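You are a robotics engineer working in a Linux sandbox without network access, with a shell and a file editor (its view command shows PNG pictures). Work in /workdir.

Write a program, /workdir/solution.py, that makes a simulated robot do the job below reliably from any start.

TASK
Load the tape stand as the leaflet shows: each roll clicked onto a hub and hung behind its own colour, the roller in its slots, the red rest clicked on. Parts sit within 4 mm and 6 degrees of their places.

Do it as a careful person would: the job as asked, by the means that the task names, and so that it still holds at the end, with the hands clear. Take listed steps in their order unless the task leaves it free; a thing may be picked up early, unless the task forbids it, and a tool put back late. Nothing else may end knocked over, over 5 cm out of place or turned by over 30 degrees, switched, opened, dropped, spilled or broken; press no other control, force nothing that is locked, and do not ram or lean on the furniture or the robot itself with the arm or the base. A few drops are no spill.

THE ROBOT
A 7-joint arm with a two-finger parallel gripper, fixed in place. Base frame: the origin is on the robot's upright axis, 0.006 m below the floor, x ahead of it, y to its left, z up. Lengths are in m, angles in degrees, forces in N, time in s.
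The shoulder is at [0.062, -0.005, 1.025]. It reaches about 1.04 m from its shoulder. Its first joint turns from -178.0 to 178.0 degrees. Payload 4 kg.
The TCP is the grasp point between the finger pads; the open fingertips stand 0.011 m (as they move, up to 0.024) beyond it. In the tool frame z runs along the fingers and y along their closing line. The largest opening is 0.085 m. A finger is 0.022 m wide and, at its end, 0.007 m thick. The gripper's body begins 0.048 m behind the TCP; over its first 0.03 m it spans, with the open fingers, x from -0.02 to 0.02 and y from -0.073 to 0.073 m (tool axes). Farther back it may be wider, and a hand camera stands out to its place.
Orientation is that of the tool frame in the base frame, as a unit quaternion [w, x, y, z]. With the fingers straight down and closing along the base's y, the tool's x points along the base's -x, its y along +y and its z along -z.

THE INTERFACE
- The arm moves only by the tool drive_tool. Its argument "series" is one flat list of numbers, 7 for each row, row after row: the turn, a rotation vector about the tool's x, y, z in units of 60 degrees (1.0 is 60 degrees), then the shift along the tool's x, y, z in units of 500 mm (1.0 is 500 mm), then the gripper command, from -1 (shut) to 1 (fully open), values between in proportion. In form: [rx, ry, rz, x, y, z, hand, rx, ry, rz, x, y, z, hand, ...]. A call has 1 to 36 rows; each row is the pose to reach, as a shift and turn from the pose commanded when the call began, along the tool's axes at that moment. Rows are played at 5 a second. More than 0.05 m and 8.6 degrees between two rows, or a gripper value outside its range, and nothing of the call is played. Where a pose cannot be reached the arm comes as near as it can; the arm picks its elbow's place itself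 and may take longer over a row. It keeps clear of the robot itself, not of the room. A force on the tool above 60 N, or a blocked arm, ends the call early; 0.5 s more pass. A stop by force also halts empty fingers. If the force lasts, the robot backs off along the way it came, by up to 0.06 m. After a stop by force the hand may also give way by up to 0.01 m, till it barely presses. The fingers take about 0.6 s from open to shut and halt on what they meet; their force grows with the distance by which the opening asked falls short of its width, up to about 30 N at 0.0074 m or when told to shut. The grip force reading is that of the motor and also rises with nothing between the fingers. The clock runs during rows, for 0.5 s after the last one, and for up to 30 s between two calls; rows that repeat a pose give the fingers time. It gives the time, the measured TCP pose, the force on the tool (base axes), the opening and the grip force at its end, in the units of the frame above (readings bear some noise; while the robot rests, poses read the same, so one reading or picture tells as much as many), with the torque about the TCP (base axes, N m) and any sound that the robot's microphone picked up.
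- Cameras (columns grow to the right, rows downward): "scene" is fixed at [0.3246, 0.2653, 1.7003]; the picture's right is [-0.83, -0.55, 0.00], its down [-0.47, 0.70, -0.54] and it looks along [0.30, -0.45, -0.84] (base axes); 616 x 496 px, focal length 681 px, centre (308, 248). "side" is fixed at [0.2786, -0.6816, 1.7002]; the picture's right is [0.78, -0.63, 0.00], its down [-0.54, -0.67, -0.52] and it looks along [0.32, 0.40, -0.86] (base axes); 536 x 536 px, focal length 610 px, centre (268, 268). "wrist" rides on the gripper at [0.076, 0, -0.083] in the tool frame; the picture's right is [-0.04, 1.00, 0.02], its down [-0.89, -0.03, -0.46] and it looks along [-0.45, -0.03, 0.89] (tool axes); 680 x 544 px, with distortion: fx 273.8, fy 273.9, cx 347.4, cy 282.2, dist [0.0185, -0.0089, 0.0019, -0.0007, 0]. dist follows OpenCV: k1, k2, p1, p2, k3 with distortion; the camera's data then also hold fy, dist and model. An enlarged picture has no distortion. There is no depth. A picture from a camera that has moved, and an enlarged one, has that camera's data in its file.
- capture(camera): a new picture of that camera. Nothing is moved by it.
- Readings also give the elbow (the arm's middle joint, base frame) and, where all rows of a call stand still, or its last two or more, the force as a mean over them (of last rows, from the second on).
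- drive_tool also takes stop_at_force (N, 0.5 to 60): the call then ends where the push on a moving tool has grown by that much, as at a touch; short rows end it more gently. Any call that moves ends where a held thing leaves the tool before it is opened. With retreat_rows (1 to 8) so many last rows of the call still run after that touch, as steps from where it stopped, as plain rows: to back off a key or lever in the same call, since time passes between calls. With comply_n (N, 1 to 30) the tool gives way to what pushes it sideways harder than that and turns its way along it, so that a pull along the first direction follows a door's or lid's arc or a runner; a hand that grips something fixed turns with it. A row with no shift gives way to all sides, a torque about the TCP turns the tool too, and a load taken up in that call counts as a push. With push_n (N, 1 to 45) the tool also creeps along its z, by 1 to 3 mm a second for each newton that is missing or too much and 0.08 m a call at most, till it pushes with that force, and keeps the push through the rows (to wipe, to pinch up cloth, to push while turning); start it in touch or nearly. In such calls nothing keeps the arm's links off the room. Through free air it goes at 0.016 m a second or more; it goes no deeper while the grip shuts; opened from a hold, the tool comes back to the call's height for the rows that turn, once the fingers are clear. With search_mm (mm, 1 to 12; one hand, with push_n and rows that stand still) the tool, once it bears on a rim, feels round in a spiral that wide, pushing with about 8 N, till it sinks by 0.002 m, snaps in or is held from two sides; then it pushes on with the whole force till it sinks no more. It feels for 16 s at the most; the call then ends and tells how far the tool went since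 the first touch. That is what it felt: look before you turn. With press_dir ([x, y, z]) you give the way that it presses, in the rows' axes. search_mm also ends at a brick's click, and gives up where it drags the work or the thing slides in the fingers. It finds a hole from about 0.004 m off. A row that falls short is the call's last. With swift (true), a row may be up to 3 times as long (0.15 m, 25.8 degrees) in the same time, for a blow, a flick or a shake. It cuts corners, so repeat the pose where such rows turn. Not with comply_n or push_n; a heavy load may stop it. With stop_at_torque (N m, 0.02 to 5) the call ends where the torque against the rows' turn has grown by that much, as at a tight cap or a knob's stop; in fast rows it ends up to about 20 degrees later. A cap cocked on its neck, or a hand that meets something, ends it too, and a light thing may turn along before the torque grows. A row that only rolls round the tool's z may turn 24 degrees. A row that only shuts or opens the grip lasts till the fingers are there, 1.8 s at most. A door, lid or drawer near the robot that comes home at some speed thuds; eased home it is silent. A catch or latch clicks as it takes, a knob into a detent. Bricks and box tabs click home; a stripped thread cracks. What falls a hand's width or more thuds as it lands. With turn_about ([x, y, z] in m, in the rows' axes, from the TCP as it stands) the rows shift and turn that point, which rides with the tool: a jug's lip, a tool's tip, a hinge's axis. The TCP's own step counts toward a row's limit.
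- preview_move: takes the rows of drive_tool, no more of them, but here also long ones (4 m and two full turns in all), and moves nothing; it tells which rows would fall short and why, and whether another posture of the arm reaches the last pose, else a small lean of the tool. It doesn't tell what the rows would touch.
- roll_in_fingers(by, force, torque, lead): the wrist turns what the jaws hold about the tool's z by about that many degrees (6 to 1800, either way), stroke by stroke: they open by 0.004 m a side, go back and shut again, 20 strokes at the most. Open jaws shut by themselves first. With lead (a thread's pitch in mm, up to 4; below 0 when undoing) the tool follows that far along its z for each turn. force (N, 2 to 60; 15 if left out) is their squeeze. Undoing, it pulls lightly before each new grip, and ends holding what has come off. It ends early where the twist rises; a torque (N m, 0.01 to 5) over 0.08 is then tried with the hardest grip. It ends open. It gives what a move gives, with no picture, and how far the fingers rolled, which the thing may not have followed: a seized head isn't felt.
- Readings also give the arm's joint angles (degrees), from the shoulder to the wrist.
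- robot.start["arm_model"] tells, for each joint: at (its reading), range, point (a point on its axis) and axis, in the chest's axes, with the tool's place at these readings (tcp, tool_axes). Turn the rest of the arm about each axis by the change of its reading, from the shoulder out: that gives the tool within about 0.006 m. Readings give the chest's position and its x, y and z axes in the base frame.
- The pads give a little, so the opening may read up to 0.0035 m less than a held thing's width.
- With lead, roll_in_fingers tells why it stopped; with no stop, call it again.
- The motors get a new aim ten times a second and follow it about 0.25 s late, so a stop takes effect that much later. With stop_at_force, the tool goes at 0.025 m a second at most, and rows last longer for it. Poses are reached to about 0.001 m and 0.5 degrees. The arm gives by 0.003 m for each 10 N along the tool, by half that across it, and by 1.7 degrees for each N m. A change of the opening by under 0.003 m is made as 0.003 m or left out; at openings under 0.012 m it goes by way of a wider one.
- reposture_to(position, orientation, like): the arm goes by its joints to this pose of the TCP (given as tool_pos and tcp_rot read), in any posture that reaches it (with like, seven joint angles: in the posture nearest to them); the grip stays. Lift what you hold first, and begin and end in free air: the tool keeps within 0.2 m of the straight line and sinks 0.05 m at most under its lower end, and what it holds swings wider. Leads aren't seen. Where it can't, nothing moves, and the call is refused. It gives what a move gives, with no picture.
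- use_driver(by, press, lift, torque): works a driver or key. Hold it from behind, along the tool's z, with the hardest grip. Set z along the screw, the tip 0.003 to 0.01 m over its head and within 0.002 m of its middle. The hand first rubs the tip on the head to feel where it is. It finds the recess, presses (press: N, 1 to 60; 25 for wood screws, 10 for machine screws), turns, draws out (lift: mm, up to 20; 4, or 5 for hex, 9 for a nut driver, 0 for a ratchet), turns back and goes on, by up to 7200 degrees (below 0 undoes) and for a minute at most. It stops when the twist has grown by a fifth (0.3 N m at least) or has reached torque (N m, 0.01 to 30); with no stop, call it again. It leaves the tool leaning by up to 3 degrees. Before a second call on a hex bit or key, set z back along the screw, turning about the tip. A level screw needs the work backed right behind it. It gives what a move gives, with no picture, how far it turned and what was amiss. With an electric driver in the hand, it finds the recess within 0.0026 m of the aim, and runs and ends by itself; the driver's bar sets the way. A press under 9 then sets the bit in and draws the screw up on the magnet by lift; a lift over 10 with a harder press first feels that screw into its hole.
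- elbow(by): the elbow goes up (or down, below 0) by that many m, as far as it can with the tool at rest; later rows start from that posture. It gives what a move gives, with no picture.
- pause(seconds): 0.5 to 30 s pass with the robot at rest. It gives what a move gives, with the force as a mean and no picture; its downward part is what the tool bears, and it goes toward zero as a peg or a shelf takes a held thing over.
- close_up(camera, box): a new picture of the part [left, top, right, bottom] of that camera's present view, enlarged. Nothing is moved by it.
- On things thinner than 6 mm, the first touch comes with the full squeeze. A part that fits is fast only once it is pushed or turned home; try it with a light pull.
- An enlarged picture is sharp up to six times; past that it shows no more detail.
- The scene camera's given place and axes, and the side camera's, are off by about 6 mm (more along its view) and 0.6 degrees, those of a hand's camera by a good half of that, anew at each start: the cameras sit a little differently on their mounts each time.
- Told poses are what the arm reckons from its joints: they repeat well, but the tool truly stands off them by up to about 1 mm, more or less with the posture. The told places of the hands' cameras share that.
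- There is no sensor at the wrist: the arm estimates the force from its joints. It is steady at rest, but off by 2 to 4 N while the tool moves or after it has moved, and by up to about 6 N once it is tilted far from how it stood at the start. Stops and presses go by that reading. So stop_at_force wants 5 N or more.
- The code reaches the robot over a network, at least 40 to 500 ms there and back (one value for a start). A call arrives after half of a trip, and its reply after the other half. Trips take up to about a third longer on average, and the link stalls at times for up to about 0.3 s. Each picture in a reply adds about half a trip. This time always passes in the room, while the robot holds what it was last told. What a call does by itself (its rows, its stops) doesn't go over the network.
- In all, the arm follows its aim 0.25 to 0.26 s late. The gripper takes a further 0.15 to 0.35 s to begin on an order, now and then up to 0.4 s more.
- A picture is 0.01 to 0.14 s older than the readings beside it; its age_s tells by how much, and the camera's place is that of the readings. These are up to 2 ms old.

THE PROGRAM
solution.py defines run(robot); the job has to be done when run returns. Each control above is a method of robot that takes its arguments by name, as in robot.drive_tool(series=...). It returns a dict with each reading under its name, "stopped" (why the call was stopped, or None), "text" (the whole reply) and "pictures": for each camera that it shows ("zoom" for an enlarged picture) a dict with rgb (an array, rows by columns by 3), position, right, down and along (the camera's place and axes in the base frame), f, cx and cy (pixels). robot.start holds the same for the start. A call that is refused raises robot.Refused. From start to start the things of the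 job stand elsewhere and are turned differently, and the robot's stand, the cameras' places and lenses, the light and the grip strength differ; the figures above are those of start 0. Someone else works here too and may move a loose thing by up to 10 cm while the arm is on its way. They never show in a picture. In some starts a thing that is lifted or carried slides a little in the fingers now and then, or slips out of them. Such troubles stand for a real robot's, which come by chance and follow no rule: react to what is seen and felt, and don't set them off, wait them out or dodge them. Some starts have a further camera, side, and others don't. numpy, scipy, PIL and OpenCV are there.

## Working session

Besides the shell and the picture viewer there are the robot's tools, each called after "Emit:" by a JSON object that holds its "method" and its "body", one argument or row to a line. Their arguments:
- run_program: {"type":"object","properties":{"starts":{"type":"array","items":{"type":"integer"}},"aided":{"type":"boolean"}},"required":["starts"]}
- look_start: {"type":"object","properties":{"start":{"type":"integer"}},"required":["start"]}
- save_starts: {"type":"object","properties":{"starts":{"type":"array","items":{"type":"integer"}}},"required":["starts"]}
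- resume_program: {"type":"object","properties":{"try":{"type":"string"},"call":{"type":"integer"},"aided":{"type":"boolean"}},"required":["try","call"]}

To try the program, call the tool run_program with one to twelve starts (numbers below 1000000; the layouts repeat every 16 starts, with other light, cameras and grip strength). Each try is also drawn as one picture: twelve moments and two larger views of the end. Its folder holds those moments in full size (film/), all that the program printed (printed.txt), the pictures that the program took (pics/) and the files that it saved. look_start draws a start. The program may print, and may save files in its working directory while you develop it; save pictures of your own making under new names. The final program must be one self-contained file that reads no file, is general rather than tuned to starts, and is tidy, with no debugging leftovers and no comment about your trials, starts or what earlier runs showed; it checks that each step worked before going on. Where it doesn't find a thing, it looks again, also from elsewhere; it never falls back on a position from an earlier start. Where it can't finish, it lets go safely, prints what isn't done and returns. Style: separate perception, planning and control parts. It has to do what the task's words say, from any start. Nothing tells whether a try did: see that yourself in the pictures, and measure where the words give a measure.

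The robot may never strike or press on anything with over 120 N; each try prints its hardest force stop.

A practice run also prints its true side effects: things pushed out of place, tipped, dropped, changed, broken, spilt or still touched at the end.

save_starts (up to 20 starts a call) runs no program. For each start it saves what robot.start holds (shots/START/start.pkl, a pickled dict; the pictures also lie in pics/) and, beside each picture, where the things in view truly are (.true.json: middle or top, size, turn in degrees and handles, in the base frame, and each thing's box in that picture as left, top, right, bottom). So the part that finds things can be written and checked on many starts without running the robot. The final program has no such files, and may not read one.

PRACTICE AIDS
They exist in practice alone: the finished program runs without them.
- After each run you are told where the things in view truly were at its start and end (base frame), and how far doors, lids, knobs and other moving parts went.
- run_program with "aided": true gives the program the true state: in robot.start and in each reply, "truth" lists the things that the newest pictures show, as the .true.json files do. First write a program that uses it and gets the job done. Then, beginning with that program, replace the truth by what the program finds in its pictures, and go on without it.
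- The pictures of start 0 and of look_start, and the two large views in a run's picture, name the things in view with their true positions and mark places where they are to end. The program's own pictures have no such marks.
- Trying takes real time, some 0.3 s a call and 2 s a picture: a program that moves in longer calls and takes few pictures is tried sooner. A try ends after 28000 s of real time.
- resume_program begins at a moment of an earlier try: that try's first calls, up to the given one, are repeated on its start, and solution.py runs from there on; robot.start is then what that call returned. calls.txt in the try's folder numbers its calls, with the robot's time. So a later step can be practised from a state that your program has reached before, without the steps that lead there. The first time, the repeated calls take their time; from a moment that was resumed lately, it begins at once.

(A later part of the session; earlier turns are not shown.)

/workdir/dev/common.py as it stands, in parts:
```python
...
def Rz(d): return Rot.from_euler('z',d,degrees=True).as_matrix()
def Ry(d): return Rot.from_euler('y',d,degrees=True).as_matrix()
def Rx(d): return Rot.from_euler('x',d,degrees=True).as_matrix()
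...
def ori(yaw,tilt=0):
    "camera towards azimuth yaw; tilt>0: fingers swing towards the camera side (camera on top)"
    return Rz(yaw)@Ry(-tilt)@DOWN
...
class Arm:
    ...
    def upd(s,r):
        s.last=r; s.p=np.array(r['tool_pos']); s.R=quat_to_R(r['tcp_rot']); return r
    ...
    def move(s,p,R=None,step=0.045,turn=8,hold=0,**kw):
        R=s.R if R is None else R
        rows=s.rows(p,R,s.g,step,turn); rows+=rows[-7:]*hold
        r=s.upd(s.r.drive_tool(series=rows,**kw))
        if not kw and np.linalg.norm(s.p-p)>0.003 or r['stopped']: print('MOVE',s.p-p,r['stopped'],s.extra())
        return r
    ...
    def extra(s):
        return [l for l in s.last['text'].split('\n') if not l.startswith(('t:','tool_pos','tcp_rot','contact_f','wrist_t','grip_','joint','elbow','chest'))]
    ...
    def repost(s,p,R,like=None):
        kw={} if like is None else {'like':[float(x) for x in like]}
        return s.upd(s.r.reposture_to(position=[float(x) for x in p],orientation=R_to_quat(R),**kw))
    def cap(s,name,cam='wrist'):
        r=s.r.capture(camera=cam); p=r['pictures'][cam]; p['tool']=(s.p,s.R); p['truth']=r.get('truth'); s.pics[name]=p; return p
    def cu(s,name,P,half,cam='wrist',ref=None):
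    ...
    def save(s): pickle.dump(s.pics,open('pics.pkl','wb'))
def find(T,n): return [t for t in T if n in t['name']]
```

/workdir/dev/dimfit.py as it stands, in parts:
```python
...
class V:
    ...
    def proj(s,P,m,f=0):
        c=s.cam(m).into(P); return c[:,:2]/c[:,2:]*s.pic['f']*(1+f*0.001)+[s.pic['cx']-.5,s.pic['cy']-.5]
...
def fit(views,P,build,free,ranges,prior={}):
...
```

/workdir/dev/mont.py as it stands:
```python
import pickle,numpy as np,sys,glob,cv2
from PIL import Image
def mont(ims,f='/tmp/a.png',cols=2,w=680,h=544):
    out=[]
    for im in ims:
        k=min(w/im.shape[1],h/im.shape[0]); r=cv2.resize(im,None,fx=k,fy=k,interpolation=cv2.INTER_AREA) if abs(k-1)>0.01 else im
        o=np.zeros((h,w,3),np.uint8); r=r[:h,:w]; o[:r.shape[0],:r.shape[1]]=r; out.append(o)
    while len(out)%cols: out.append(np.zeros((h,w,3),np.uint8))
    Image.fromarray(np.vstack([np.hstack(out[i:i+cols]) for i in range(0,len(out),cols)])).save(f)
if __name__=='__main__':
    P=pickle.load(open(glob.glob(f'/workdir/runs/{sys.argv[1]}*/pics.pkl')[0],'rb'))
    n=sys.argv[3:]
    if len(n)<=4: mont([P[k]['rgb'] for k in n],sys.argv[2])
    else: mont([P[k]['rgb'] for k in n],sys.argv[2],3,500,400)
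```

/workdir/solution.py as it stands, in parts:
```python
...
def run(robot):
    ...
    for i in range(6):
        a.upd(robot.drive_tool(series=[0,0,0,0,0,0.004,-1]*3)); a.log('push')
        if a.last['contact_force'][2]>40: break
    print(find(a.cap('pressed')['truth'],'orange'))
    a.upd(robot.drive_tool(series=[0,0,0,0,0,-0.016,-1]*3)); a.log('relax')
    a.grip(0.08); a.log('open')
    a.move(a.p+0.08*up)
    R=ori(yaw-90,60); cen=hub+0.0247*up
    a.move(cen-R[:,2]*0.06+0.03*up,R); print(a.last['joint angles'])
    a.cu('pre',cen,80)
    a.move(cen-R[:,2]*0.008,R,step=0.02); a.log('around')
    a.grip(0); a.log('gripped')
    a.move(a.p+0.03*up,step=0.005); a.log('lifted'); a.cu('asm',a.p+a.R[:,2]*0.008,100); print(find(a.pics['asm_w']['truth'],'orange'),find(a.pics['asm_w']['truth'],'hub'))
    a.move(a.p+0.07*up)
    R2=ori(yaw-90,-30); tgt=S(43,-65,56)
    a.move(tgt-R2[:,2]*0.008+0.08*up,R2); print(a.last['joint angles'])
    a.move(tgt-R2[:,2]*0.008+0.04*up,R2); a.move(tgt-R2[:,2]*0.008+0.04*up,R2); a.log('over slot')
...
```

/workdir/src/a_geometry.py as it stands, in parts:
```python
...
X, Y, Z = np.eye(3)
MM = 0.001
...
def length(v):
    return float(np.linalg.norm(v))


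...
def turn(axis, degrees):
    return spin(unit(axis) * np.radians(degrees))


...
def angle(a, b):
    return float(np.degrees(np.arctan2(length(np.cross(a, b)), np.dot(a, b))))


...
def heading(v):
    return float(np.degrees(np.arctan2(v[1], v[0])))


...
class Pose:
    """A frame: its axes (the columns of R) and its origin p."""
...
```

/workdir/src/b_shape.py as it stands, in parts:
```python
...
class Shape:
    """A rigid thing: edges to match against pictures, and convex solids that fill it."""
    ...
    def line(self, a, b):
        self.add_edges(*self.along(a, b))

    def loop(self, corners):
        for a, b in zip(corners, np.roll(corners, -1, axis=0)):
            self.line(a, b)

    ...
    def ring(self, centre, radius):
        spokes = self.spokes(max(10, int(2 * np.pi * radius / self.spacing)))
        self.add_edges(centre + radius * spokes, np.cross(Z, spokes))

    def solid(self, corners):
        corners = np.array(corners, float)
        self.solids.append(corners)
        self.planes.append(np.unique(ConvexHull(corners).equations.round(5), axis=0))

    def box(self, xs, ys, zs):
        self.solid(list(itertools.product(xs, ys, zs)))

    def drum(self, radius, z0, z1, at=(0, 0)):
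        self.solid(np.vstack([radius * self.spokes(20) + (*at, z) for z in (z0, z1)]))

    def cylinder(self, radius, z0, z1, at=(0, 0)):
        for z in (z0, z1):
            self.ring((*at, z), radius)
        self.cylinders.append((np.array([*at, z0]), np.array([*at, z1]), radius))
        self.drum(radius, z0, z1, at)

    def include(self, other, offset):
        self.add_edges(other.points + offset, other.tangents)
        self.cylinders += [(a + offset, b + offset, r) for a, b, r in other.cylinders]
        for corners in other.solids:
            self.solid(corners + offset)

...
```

Emit:
{"method": "run_program", "body": {
  "starts": [1],
  "aided": true
}}

```text
start 1: the program ran to its end; ended at 68 s after 59 calls; force stops 0; side effects: none; picture: runs/006_start1/film.png
truly, at the start (base frame, m): tape hub middle [0.532, -0.144, 0.874], turned -99.0 degrees; tape hub middle [0.546, -0.06, 0.874], turned -99.0 degrees; tape hub middle [0.559, 0.023, 0.874], turned -99.0 degrees; guide roller middle [0.448, -0.602, 0.865], turned -9.0 degrees; pink marking tape roll middle [0.617, -0.152, 0.859], turned 35.0 degrees; green marking tape roll middle [0.659, -0.09, 0.859], turned 108.0 degrees; orange marking tape roll middle [0.68, 0.026, 0.859], turned 112.0 degrees; red tape rest middle [0.562, -0.648, 0.858], turned -97.0 degrees; tape stand base middle [0.546, -0.337, 0.882], turned -99.0 degrees; tape stand parts board middle [0.561, -0.339, 0.85], turned -99.0 degrees
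truly, at the end (base frame, m): tape hub middle [0.532, -0.144, 0.874], turned -99.0 degrees; tape hub middle [0.546, -0.06, 0.874], turned -99.0 degrees; tape hub middle [0.513, -0.329, 0.892], turned 114.0 degrees; guide roller middle [0.448, -0.602, 0.865], turned -9.0 degrees; pink marking tape roll middle [0.617, -0.152, 0.859], turned 35.0 degrees; green marking tape roll middle [0.659, -0.09, 0.859], turned 108.0 degrees; orange marking tape roll middle [0.513, -0.329, 0.892], turned -101.0 degrees; red tape rest middle [0.562, -0.648, 0.858], turned -97.0 degrees; tape stand base middle [0.546, -0.337, 0.882], turned -99.0 degrees; tape stand parts board middle [0.561, -0.339, 0.85], turned -99.0 degrees; tape stand leaflet middle [0.823, -0.414, 0.986], turned -102.0 degrees
0.546, -0.06, 0.874], 'size': [0.036, 0.036, 0.047], 'yaw': -99.0, 'tilt': 0, 'foot_top_z': [0.851, 0.898]}, {'name': 'tape hub', 'centre': [0.559, 0.023, 0.904], 'size': [0.036, 0.036, 0.047], 'yaw': -100.0, 'tilt': 0, 'foot_top_z': [0.88, 0.928]}]
MOVE [-0.0022  0.0445 -0.0023] None ['out of reach, approached as far as the arm can: row 11 (row 11: joint 6 at its end (1 is at the shoulder); short by 0.008 m and 2.0 degrees)']
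[-41.5, 65.2, 27.6, 10.5, -44.4, 116.9, -59.5]
MOVE [-0.0036  0.0427  0.0368] None ['out of reach, approached as far as the arm can: row 1 (row 1: joint 6 at its end (1 is at the shoulder); short by 0.027 m and 4.0 degrees)']
MOVE [-0.0031  0.0413  0.0366] None ['out of reach, approached as far as the arm can: row 1 (row 1: joint 6 at its end (1 is at the shoulder); short by 0.027 m and 4.0 degrees)']
over slot t 48.7 [ 0.5745 -0.3699  0.9891] F [-1.2, -0.7, -0.7] T [0.02, -0.21, -0.05] w 0.0561 61.4 ['out of reach, approached as far as the arm can: row 1 (row 1: joint 6 at its end (1 is at the shoulder); short by 0.027 m and 4.0 degrees)']
[{'name': 'orange marking tape roll', 'centre': [0.575, -0.366, 0.982], 'size': [0.056, 0.055, 0.019], 'yaw': 157.0, 'tilt': 81, 'foot_top_z': [0.942, 1.021]}] [ 0.5782 -0.4073  0.9056]
touch t 49.9 [ 0.5741 -0.3723  0.9839] F [-1.0, -0.3, 0.3] T [-0.05, -0.24, 0.0] w 0.0558 61.9 ['out of reach, approached as far as the arm can: row 1 (row 1: joint 6 at its end (1 is at the shoulder); short by 0.025 m and 2.0 degrees)']
[-0.0036  0.0379  0.0709]
open t 52.0 [ 0.5742 -0.3722  0.9838] F [-1.0, -0.4, 0.6] T [-0.03, -0.26, 0.01] w 0.0751 0.1 ['mean force: [-0.97, -0.36, 0.46]']
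MOVE [ 0.0033  0.0226 -0.0545] None ['out of reach, approached as far as the arm can: row 1 (row 1: joint 6 at its end (1 is at the shoulder); short by 0.029 m and 0.0 degrees)']
[{'name': 'orange marking tape roll', 'centre': [0.513, -0.329, 0.892], 'size': [0.056, 0.055, 0.019], 'yaw': -101.0, 'tilt': 150, 'foot_top_z': [0.864, 0.919]}] [ 0.5782 -0.4073  0.9056]
MOVE [ 0.0004  0.     -0.0475] None ['out of reach, approached as far as the arm can: row 1 (row 1: joint 6 at its end (1 is at the shoulder); short by 0.022 m and 0.0 degrees)']
r0 [ 0.345  -0.5646  0.9263] [-100.8, 44.5, -39.5, 87.6, -8.0, 32.5, 61.8]
r1 [ 0.4286 -0.4901  0.9161] [-5.7, 42.2, 53.9, 107.5, -42.8, 9.7, 0.2]
b0 [ 0.445  -0.5809  0.9032] [-97.3, 54.1, -47.7, 96.0, 29.8, 0.0, 18.7]
b1 [ 0.5169 -0.5242  0.9136] [-14.5, 44.9, 40.2, 97.4, -31.5, 3.2, -4.0]
```

```bash
cd /workdir; head -24 runs/006_start1/printed.txt | cut -c1-330; python3 dev/mont.py 006 /tmp/b.png inhand above pre asm hang hang2 hung r0 b0
```

```text
at roll t 11.6 [0.6802 0.0254 0.8723] F [-0.5, -0.8, 0.8] T [0.05, -0.1, 0.27] w 0.0751 0.1 []
gripped t 13.5 [0.6796 0.0253 0.8729] F [-0.9, -1.2, 0.8] T [0.08, -0.16, 0.24] w 0.0561 62.1 ['mean force: [-0.81, -1.06, 0.87]']
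lifted t 14.5 [0.6801 0.0252 0.9336] F [0.6, -0.9, -0.8] T [0.11, -0.02, -0.14] w 0.0561 61.7 []
above t 17.4 [0.5595 0.0224 0.9249] F [-2.4, -0.9, -0.2] T [0.11, -0.39, 0.1] w 0.0561 61.7 []
MOVE [-0.0003 -0.0002  0.0189] stopped in row 2: the force on the tool changed by as much as was asked; the commanded pose now lies on the row's line, as far along as the tool got ["stopped in row 2: the force on the tool changed by as much as was asked; the commanded pose now lies on the row's line, as far along as the tool got
touch t 20.2 [0.559  0.022  0.8893] F [-2.2, -0.8, 0.0] T [0.09, -0.32, 0.07] w 0.0561 60.6 ["stopped in row 2: the force on the tool changed by as much as was asked; the commanded pose now lies on the row's line, as far along as the tool got"]
push t 21.4 [0.5592 0.0221 0.8892] F [-2.8, -0.7, 3.1] T [0.06, -0.28, 0.07] w 0.0561 60.9 ['mean force: [-2.83, -0.75, 2.99]']
push t 22.6 [0.5593 0.0222 0.8891] F [-4.0, -0.5, 6.6] T [0.03, -0.26, 0.06] w 0.0561 61.3 ['mean force: [-4.01, -0.66, 6.65]']
push t 23.8 [0.5593 0.0223 0.889 ] F [-5.2, -0.7, 10.2] T [0.05, -0.24, 0.07] w 0.0561 62.3 ['mean force: [-5.22, -0.7, 10.2]']
push t 25.1 [0.5594 0.0223 0.8888] F [-6.5, -0.7, 13.7] T [0.05, -0.22, 0.05] w 0.0561 61.4 ['mean force: [-6.48, -0.69, 13.76]']
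push t 26.3 [0.559  0.0224 0.8878] F [-6.6, -0.4, 15.7] T [0.07, -0.06, 0.07] w 0.0561 61.8 ['mean force: [-6.82, -0.38, 15.67]', 'heard: snap']
push t 27.5 [0.559  0.0224 0.8878] F [-7.7, -0.3, 19.2] T [0.07, -0.04, 0.08] w 0.0561 61.2 ['mean force: [-7.71, -0.31, 19.11]']
[{'name': 'orange marking tape roll', 'centre': [0.56, 0.023, 0.874], 'size': [0.056, 0.055, 0.019], 'yaw': 113.0, 'tilt': 0, 'foot_top_z': [0.865, 0.884]}]
relax t 28.9 [0.559  0.0224 0.8878] F [-3.4, -0.4, 5.2] T [0.05, -0.14, 0.06] w 0.0561 61.8 ['mean force: [-3.31, -0.35, 5.25]']
open t 30.8 [0.5589 0.0223 0.8879] F [-1.3, -0.5, -0.6] T [0.09, -0.22, 0.05] w 0.0809 0.1 ['mean force: [-1.41, -0.42, -0.51]']
MOVE [ 0.0003  0.     -0.0031] None []
[53.2, 69.9, 60.3, 58.4, 1.0, 94.6, -107.2]
around t 37.0 [0.5603 0.029  0.8784] F [-2.4, -2.6, -0.9] T [0.24, 0.13, 0.3] w 0.0809 0.1 []
gripped t 38.7 [0.5601 0.0289 0.8792] F [-0.7, -1.7, -0.6] T [0.26, 0.19, 0.03] w 0.0561 61.1 ['mean force: [-1.01, -1.84, -0.59]']
lifted t 40.7 [0.5607 0.0299 0.9091] F [-2.3, -2.7, 0.0] T [0.4, -0.11, 0.01] w 0.0561 61.7 []
[{'name': 'orange marking tape roll', 'centre': [0.559, 0.023, 0.904], 'size': [0.056, 0.055, 0.019], 'yaw': 112.0, 'tilt': 0, 'foot_top_z': [0.895, 0.913]}] [{'name': 'tape hub', 'centre': [0.532, -0.144, 0.874], 'size': [0.036, 0.036, 0.047], 'yaw': -99.0, 'tilt': 0, 'foot_top_z': [0.851, 0.898]}, {'name': 'tape hub', 'centre'
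MOVE [-0.0022  0.0445 -0.0023] None ['out of reach, approached as far as the arm can: row 11 (row 11: joint 6 at its end (1 is at the shoulder); short by 0.008 m and 2.0 degrees)']
[-41.5, 65.2, 27.6, 10.5, -44.4, 116.9, -59.5]
MOVE [-0.0036  0.0427  0.0368] None ['out of reach, approached as far as the arm can: row 1 (row 1: joint 6 at its end (1 is at the shoulder); short by 0.027 m and 4.0 degrees)']
```

View /tmp/b.png

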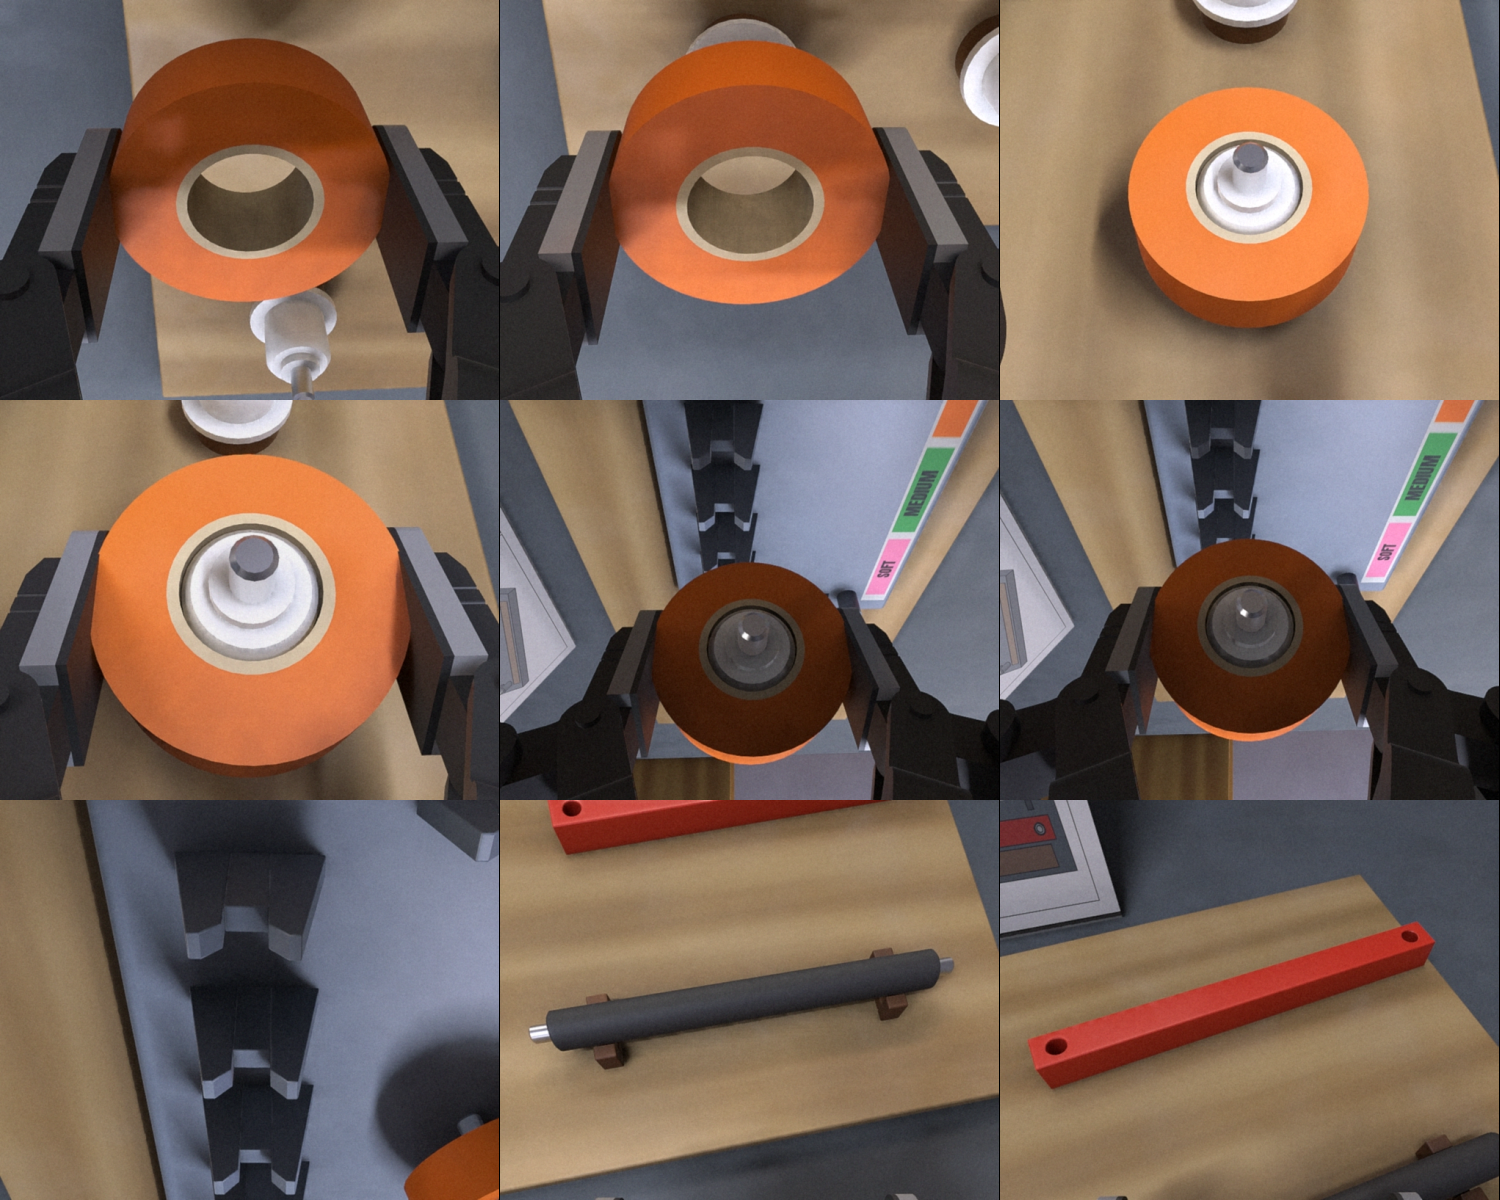

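```bash
cd /workdir/dev; cat > dimfit3.py <<'EOF'
from dimfit import *
P1=pickle.load(open('P1.pkl','rb')); cal={k:P1[k] for k in ['f']+[f'm{j}' for j in range(6)]}
D=pickle.load(open('../runs/006_start1/pics.pkl','rb'))
K=0.000986
def b1(P):
    sh=Shape(1.57); sh.cylinder(P['r'],-P['l'],P['l']); sh.cylinder(P['pr'],-P['pl'],P['pl'])
    return [(sh,Pose(turn(Z,P['yaw'])@turn(X,90),np.array([P['x'],P['y'],P['z']])*MM),K)]
P=dict(cal,x=448,y=-602,z=865,yaw=-9.25,r=9,l=90,pr=4,pl=100)
views=[V(D[k]) for k in ('r0','r1')]
fit(views,P,b1,['x','y','z','yaw'],[8,6]); ims=fit(views,P,b1,['x','y','z','yaw','r','l','pr','pl'],[6,6,4,3,2])[:1]
print(turn(Z,-P1['yaw'])@[P['x']-P1['x'],P['y']-P1['y'],P['z']-P1['z']]/0.986)
def b2(P):
    sh=Shape(1.57); l,w,h=P['l'],P['w'],P['h']; sh.box((-w,w),(-l,l),(-h,h))
    for z in (-h,h):
        sh.loop([(-w,-l,z),(w,-l,z),(w,l,z),(-w,l,z)])
        for s in (1,-1): sh.ring((0,s*P['hy'],z),P['hr'])
    for a in (w,-w):
        for b in (l,-l): sh.line((a,b,-h),(a,b,h))
    return [(sh,Pose(turn(Z,P['yaw']),np.array([P['x'],P['y'],P['z']])*MM),K)]
P=dict(cal,x=562,y=-648,z=858,yaw=-7,l=106,w=9,h=8,hy=96,hr=4.5)
views=[V(D[k]) for k in ('b0','b1')]
fit(views,P,b2,['x','y','z','yaw'],[8,6]); ims+=fit(views,P,b2,['x','y','z','yaw','l','w','h','hy','hr'],[6,6,4,3,2])[:1]
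mont(ims)
EOF
python3 dimfit3.py
cat > reach.py <<'EOF'
import json
exec(open('/workdir/src/a_geometry.py').read())
DOWN=np.diag([1.,-1,-1])
def ik(R,p):
    w=p-R[:,2]*0.3096-np.array([0.06,0,1.025]); d=length(w); a,b=0.4208,0.3143
    if d>a+b: return None
    q4=np.degrees(np.arccos(np.clip((d*d-a*a-b*b)/(2*a*b),-1,1))); q1=heading(w)
    q2=angle(w,Z)-np.degrees(np.arctan2(b*np.sin(np.radians(q4)),a+b*np.cos(np.radians(q4))))
    e=Rotation.from_matrix((turn(Z,q1)@turn(Y,q2+q4)).T@R@turn(Z,180)).as_euler('ZYZ',degrees=True)
    return np.array([q1,q2,0,q4,-e[0],e[1],-e[2]])
def ok(R,p):
    q=ik(R,p); return q is not None and 25<q[3]<140 and 12<q[5]<110 and abs(q[6])<165
def things(s):
    seen={}
    for c in ['scene','side']:
        for t in json.load(open(f'../shots/{s}/pics/000_{c}.true.json'))['things']: seen[(t['name'],tuple(t['centre']))]=t
    return list(seen.values())
if __name__=='__main__':
  for s in range(16):
    T=things(s); rl=[t for t in T if 'roller' in t['name']][0]; k=rl['size'][2]/200; Rs=turn(Z,rl['yaw']); st=Pose(Rs,rl['centre']-Rs@np.array([-55,-280,15])*k)
    out=[]
    for th in (45,55,65):
        row=[]
        for y in (65,0,-65):
            b=[b for b in range(0,90,5) if all(ok(R:=Rs@turn(Y,-b)@turn(Z,-90)@turn(Y,90-th)@DOWN,st.out(np.array([43,y,56])*k)-0.008*R[:,2]+h*Z) for h in (0,0.04))]
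            row.append(b[0] if b else None)
        out.append(row)
    def lean(p):
        p=np.array(p); return [b for b in range(0,90,5) if all(ok(turn(Z,heading(p-[.06,0,0]))@turn(Y,-b)@DOWN,p+h*Z) for h in (0.01,0.06))][:1]
    print(s,st.p.round(2),out,'rolls',[lean(t['centre'])[0] for t in T if 'marking' in t['name']],'roller',lean(rl['centre']),'rest',lean([t for t in T if 'rest' in t['name']][0]['centre']),'pins',[lean(st.out(np.array([-46,y,56])*k))[0] for y in (96,0,-96)])
EOF
python3 reach.py
```

```text
8 n 600 med 0.483 | 6 n 600 med 0.441 | {'x': 448.14, 'y': -602.07, 'z': 864.93, 'yaw': -9.22}
6 n 600 med 0.191 | 6 n 600 med 0.273 | 4 n 600 med 0.124 | 3 n 600 med 0.108 | 2 n 600 med 0.107 | {'x': 448.3, 'y': -602.5, 'z': 864.34, 'yaw': -9.21, 'r': 9.13, 'l': 90.67, 'pr': 3.34, 'pl': 101.36}
[ -55.251 -281.614   14.105]
8 n 987 med 0.269 | 6 n 987 med 0.253 | {'x': 562.49, 'y': -647.94, 'z': 857.91, 'yaw': -6.87}
6 n 987 med 0.113 | 6 n 999 med 0.109 | 4 n 999 med 0.102 | 3 n 999 med 0.099 | 2 n 999 med 0.102 | {'x': 562.54, 'y': -648.44, 'z': 857.81, 'yaw': -6.86, 'l': 107.61, 'w': 9.04, 'h': 7.85, 'hy': 96.51, 'hr': 4.59}
0 [ 0.66 -0.33  0.71] [[30, 45, None], [15, 25, 40], [10, 15, 25]] rolls [0, 0, 5] roller [15] rest [30] pins [0, 0, 0]
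1 [ 0.55 -0.34  0.85] [[5, 20, 35], [0, 10, 25], [0, 5, 15]] rolls [0, 0, 0] roller [10] rest [25] pins [0, 0, 0]
2 [ 0.63 -0.11  0.85] [[0, 5, 15], [0, 0, 10], [0, 0, 5]] rolls [0, 0, 0] roller [0] rest [20] pins [0, 0, 0]
3 [ 0.63 -0.2   0.73] [[0, 10, 20], [0, 0, 10], [0, 0, 5]] rolls [0, 0, 0] roller [0] rest [15] pins [0, 0, 0]
4 [ 0.69 -0.31  0.75] [[35, 60, None], [25, 35, 55], [15, 25, 35]] rolls [0, 0, 0] roller [25] rest [] pins [0, 0, 5]
5 [ 0.69 -0.02  0.85] [[10, 15, 30], [5, 10, 20], [5, 10, 15]] rolls [0, 10, 5] roller [5] rest [30] pins [0, 0, 0]
6 [ 0.6  -0.09  0.67] [[0, 0, 0], [0, 0, 0], [0, 0, 0]] rolls [0, 0, 0] roller [0] rest [0] pins [0, 0, 0]
7 [ 0.64 -0.15  0.77] [[0, 0, 10], [0, 0, 5], [0, 0, 0]] rolls [0, 5, 0] roller [0] rest [15] pins [0, 0, 0]
8 [ 0.66 -0.27  0.85] [[25, 45, None], [20, 30, 45], [15, 20, 35]] rolls [0, 0, 0] roller [20] rest [45] pins [0, 0, 0]
9 [ 0.67 -0.26  0.74] [[15, 25, 40], [10, 15, 25], [5, 10, 15]] rolls [0, 0, 0] roller [5] rest [20] pins [0, 0, 0]
10 [0.7  0.01 0.76] [[5, 10, 20], [0, 5, 15], [0, 5, 10]] rolls [0, 5, 5] roller [0] rest [15] pins [0, 0, 0]
11 [ 0.61 -0.35  0.83] [[20, 35, 55], [15, 25, 35], [10, 15, 25]] rolls [0, 0, 0] roller [15] rest [40] pins [0, 0, 0]
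12 [ 0.68 -0.09  0.82] [[5, 15, 25], [5, 10, 15], [0, 5, 10]] rolls [10, 0, 0] roller [0] rest [25] pins [0, 0, 0]
13 [ 0.58 -0.36  0.67] [[10, 25, 45], [5, 10, 20], [0, 5, 10]] rolls [0, 0, 0] roller [5] rest [15] pins [0, 0, 0]
14 [ 0.64 -0.19  0.76] [[0, 10, 20], [0, 5, 10], [0, 0, 5]] rolls [0, 0, 0] roller [0] rest [20] pins [0, 0, 0]
15 [ 0.65 -0.08  0.75] [[0, 5, 20], [0, 0, 10], [0, 0, 5]] rolls [0, 0, 0] roller [0] rest [25] pins [0, 0, 0]
```

View /tmp/a.png

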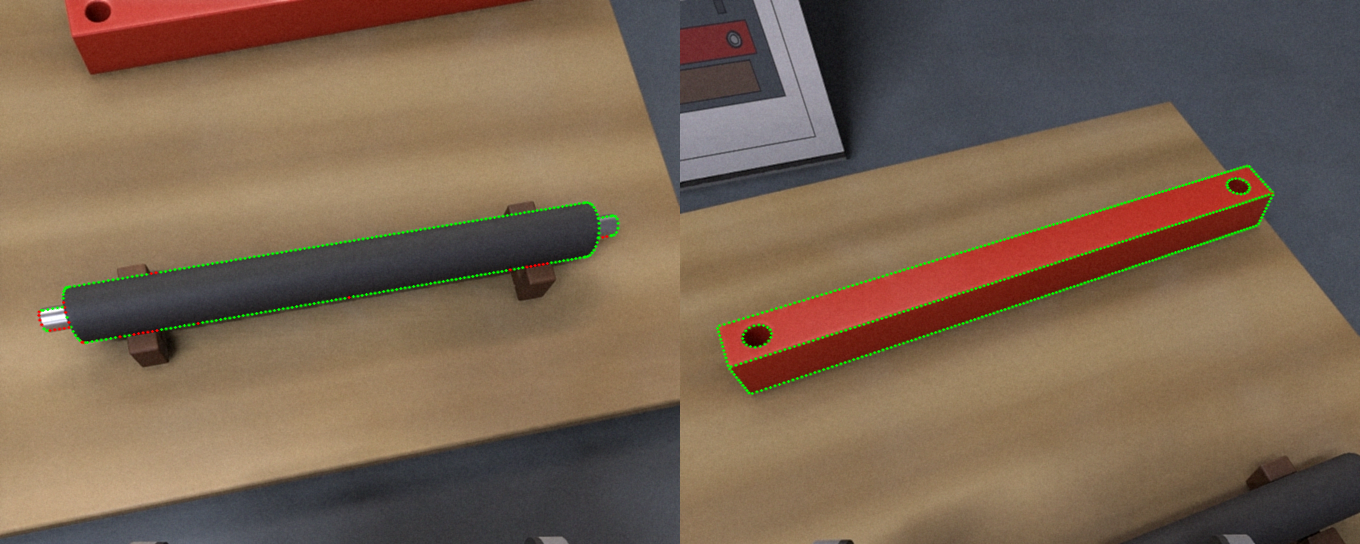

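```bash
cd /workdir/src; cat > c_kit.py <<'EOF'


# The stand's frame: origin under the middle of its base, x to its back, y to its left.
BASE_TOP, STAND_TOP = 19.8, 65.0
BAY_PITCH, BAY_X, BAY_Z = 64.55, 43.0, 55.7
ROLLER_X, ROLLER_Z = -13.5, 41.6
PIN_X, PIN_Y, POST_TOP = -45.8, 95.8, 37.8
LABEL_X = -66.9
BOARD_X, BOARD_Y, BOARD_THICKNESS = (-120, 150), (-420, 420), 12
SOCKET_PLACES, SOCKET_TOP = [(-45, 190), (-45, 275), (-45, 360)], 11.8
ROLL_RADIUS, ROLL_HALF, BARREL_RADIUS, FLANGE_BACK = 28.6, 9.5, 12.5, 12.5
BAR_HALF_WIDTH, REST_HALF_HEIGHT = 9.0, 7.9


def add_fork(shape, x, y, top):
    """An upright plate with a chamfered slot."""
    half = [(4.7, top - 13.3), (4.7, top - 5.1), (8.55, top), (11, top), (18, BASE_TOP)]
    profile = half + [(-a, z) for a, z in half[::-1]]
    faces = (y - 2.45, y + 2.45)
    for face in faces:
        shape.loop([(x + a, face, z) for a, z in profile])
    for a, z in profile:
        shape.line((x + a, faces[0], z), (x + a, faces[1], z))
    for side in (1, -1):
        prong = half[1:] + [(4.7, BASE_TOP)]
        shape.solid([(x + side * a, face, z) for a, z in prong for face in faces])
    shape.box((x - 6, x + 6), faces, (BASE_TOP, top - 13.3))


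def rectangle(xs, ys, z):
    return [(xs[0], ys[0], z), (xs[1], ys[0], z), (xs[1], ys[1], z), (xs[0], ys[1], z)]


def stand_shape():
    shape = Shape(2.4)
    shape.box((-80, 80), (-115, 115), (0, BASE_TOP))
    shape.loop(rectangle((LABEL_X - 9.1, LABEL_X + 9.1), (-100.9, 100.9), BASE_TOP))
    for y in (-BAY_PITCH, 0, BAY_PITCH):
        shape.loop(rectangle((LABEL_X - 7.3, LABEL_X + 7.3), (y - 29.2, y + 29.2), BASE_TOP))
        for side in (1, -1):
            add_fork(shape, BAY_X, y + side * 16.35, STAND_TOP)
    for side in (1, -1):
        add_fork(shape, ROLLER_X, side * 94.45, 50.8)
        shape.cylinder(7.5, BASE_TOP, POST_TOP, (PIN_X, side * PIN_Y))
        shape.cylinder(4, POST_TOP, 43.5, (PIN_X, side * PIN_Y))
        shape.ring((PIN_X, side * PIN_Y, 45.8), 2.5)
    return shape


def roll_shape():
    shape = Shape(1.5)
    shape.cylinder(ROLL_RADIUS, -ROLL_HALF, ROLL_HALF)
    for z, radius in itertools.product((-ROLL_HALF, ROLL_HALF), (12.85, 15.0)):
        shape.ring((0, 0, z), radius)
    return shape


def hub_shape():
    """Its z runs from the flange to the barrel's free end."""
    shape = Shape(1.2)
    shape.cylinder(18, -FLANGE_BACK, -ROLL_HALF)
    shape.cylinder(BARREL_RADIUS, -ROLL_HALF, 7.5)
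    shape.ring((0, 0, 9.7), 10.8)
    shape.drum(10.8, 0, 9.7)
    shape.cylinder(7.5, 9.7, 12.7)
    shape.cylinder(4, 12.7, 22.7)
    shape.cylinder(4, -22.6, -FLANGE_BACK)
    for z in (23.7, -23.6):
        shape.ring((0, 0, z), 3)
    return shape


def spool_shape():
    """A roll on its hub."""
    shape = hub_shape()
    shape.include(roll_shape(), np.zeros(3))
    return shape


def socket_shape():
    shape = Shape(1.2)
    shape.cylinder(15, 0, SOCKET_TOP)
    shape.ring((0, 0, SOCKET_TOP), 4.7)
    return shape


def roller_shape():
    shape = Shape(1.5)
    shape.cylinder(BAR_HALF_WIDTH, -90.1, 90.1)
    shape.cylinder(4, -100.5, 100.5)
    return shape


def rest_shape():
    shape = Shape(1.5)
    xs, ys = (-BAR_HALF_WIDTH, BAR_HALF_WIDTH), (-106.8, 106.8)
    zs = (-REST_HALF_HEIGHT, REST_HALF_HEIGHT)
    shape.box(xs, ys, zs)
    for z in zs:
        shape.loop(rectangle(xs, ys, z))
        for y in (-PIN_Y, PIN_Y):
            shape.ring((0, y, z), 4.55)
    for x, y in itertools.product(xs, ys):
        shape.line((x, y, zs[0]), (x, y, zs[1]))
    return shape


def cradle_shape():
    """The four blocks on the board between which the roller is laid out."""
    shape = Shape(4)
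    for x, y in itertools.product((-69, -41), (-349, -211)):
        shape.box((x - 5, x + 5), (y - 5, y + 5), (0, 13))
        shape.loop(rectangle((x - 5, x + 5), (y - 5, y + 5), 13))
    return shape


def backdrop_shape():
    """The room behind the board in which the leaflet stands."""
    shape = Shape()
    outline = [(160, -20), (290, 330), (600, 330), (600, -20)]
    shape.solid([(x, y, z) for x, z in outline for y in (-340, 340)])
    return shape


def ground_shape():
    """The table, the board and the stand's base plate."""
    shape = Shape(5)
    shape.box((-2000, 2000), (-2000, 2000), (-500, -BOARD_THICKNESS))
    shape.box(BOARD_X, BOARD_Y, (-100, 0))
    shape.box((-80, 80), (-115, 115), (-100, BASE_TOP))
    shape.loop(rectangle(BOARD_X, BOARD_Y, 0))
    shape.loop(rectangle((-80, 80), (-115, 115), BASE_TOP))
    return shape


def fingertip(opening):
    """How far the fingertips stand beyond the TCP at an opening (both in m)."""
    return -0.033 + np.sqrt(0.057 ** 2 - (opening / 2 - 0.006) ** 2)


@lru_cache(maxsize=None)
def hand_shape(opening_mm):
    """The gripper with its camera, in mm in the tool frame."""
    shape, w, tip = Shape(), opening_mm / 2, fingertip(opening_mm * MM) / MM
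    for s in (1, -1):
        shape.box((-11, 11), (s * w, s * (w + 7)), (tip - 39, tip))
        shape.box((-8, 8), (s * w, s * (w + 14)), (tip - 42, tip - 5))
        links = [(14, w + 3, tip - 38), (14, w + 18, tip - 38), (14, w + 33, tip - 48),
                 (19, w + 1, tip - 54), (20, 8, -85), (20, 65 + w / 5, -85),
                 (20, 65 + w / 5, -68)]
        shape.solid([(t * x, s * y, z) for x, y, z in links for t in (1, -1)])
    shape.box((-20, 20), (-34, 34), (-95, -48))
    shape.drum(43, -330, -88)
    shape.box((62, 106), (-24, 24), (-114, -73))
    shape.box((-54, -28), (-19, 19), (-116, -75))
    shape.box((30, 78), (-47, 47), (-160, -132))
    return shape


STAND, SOCKET, CRADLE = stand_shape(), socket_shape(), cradle_shape()
BACKDROP, GROUND = backdrop_shape(), ground_shape()
SHAPES = {"roll": roll_shape(), "hub": hub_shape(), "spool": spool_shape(),
          "roller": roller_shape(), "rest": rest_shape()}
TAPE_COLOURS = ("pink", "green", "orange")
EOF
cd ../dev; cat > t2.py <<'EOF'
from dimfit import *
exec(open('/workdir/src/c_kit.py').read())
D=pickle.load(open('../runs/005_start1/pics.pkl','rb'))
ims=[]
for k,w in (('hand_side',85),('hand_front55',55)):
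    v=V(D[k]); T=Pose(D[k]['tool'][1],D[k]['tool'][0]); im=v.rgb.copy()
    for c in hand_shape(w).solids:
        uv=v.proj(T.out(c*MM),np.zeros(6)); cv2.polylines(im,[cv2.convexHull(uv.astype(np.int32))],True,(0,255,0))
    ims.append(im)
mont(ims)
EOF
python3 t2.py
cat > e4.py <<'EOF'
def ik(R,p):
    w=p-R[:,2]*0.3096-np.array([0.06,0,1.025]); d=np.linalg.norm(w); a,b=0.4208,0.3143
    if d>a+b: return None
    q4=np.degrees(np.arccos(np.clip((d*d-a*a-b*b)/(2*a*b),-1,1))); q1=np.degrees(np.arctan2(w[1],w[0]))
    q2=np.degrees(np.arccos(w[2]/d))-np.degrees(np.arctan2(b*np.sin(np.radians(q4)),a+b*np.cos(np.radians(q4))))
    e=Rot.from_matrix((Rz(q1)@Ry(q2+q4)).T@R@Rz(180)).as_euler('ZYZ',degrees=True)
    return np.array([q1,q2,0,q4,-e[0],e[1],-e[2]])
def ok(R,p):
    q=ik(R,p); return q is not None and 30<q[3]<140 and 15<q[5]<108 and abs(q[6])<165
def run(robot):
    a=Arm(robot)
    T=robot.start['truth']
    rl=find(T,'roller')[0]; k=rl['size'][2]/200; yaw=rl['yaw']; Z=Rz(yaw); c=rl['centre']-Z@np.array([-55,-280,15])*k
    S=lambda x,y,z: c+Z@np.array([x,y,z])*k
    H,W=robot.start['pictures']['wrist']['rgb'].shape[:2]
    a.pics['start']={k:v for k,v in robot.start.items()}
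    def full(name,box=None):
        r=robot.close_up(camera='wrist',box=box or [0,0,W,H]); p=r['pictures']['zoom']; p['tool']=(a.p,a.R); p['truth']=r.get('truth'); a.pics[name]=p
    p=np.array([0.42,0,1.14]); R=ori(0,30)
    a.repost(p,R,ik(R,p)); a.move(p,R,hold=2); full('out')
    cam=np.array([0.076,0,-0.083])
    def view(name,target,tw,lean,dist,box=None,side=0):
        az=np.degrees(np.arctan2(target[1],target[0]-.06))
        for l in range(lean,60,5):
            R=Rz(az)@Ry(-l)@Rx(side)@Rz(-az)@ori(yaw+tw)
            p=target-R@(cam+dist*np.array([-np.sin(.16),0,np.cos(.16)]))
            if ok(R,p): break
        a.move(p,R,hold=3)
        if name=='s3':
            j=a.last['joint angles']; t=a.last['t']; a.upd(robot.elbow(by=0.2)); a.pics['elbow']=(j,a.last['joint angles'],ik(R,p),a.last['t']-t,a.extra(),a.p-p)
        full(name,box)
    B=[150,30,530,330]
    view('s0',S(0,0,30),0,10,0.24,B)
    view('s1',S(0,0,30),75,0,0.26,B)
    view('s2',S(0,0,30),0,35,0.22,B)
    view('s3',S(0,0,30),-80,0,0.24,B,side=15)
    view('left',S(20,280,0),0,15,0.3)
    view('right',S(20,-310,0),0,15,0.32)
    a.save()
EOF
cat common.py e4.py > ../solution.py
```

```text
(no output)
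```

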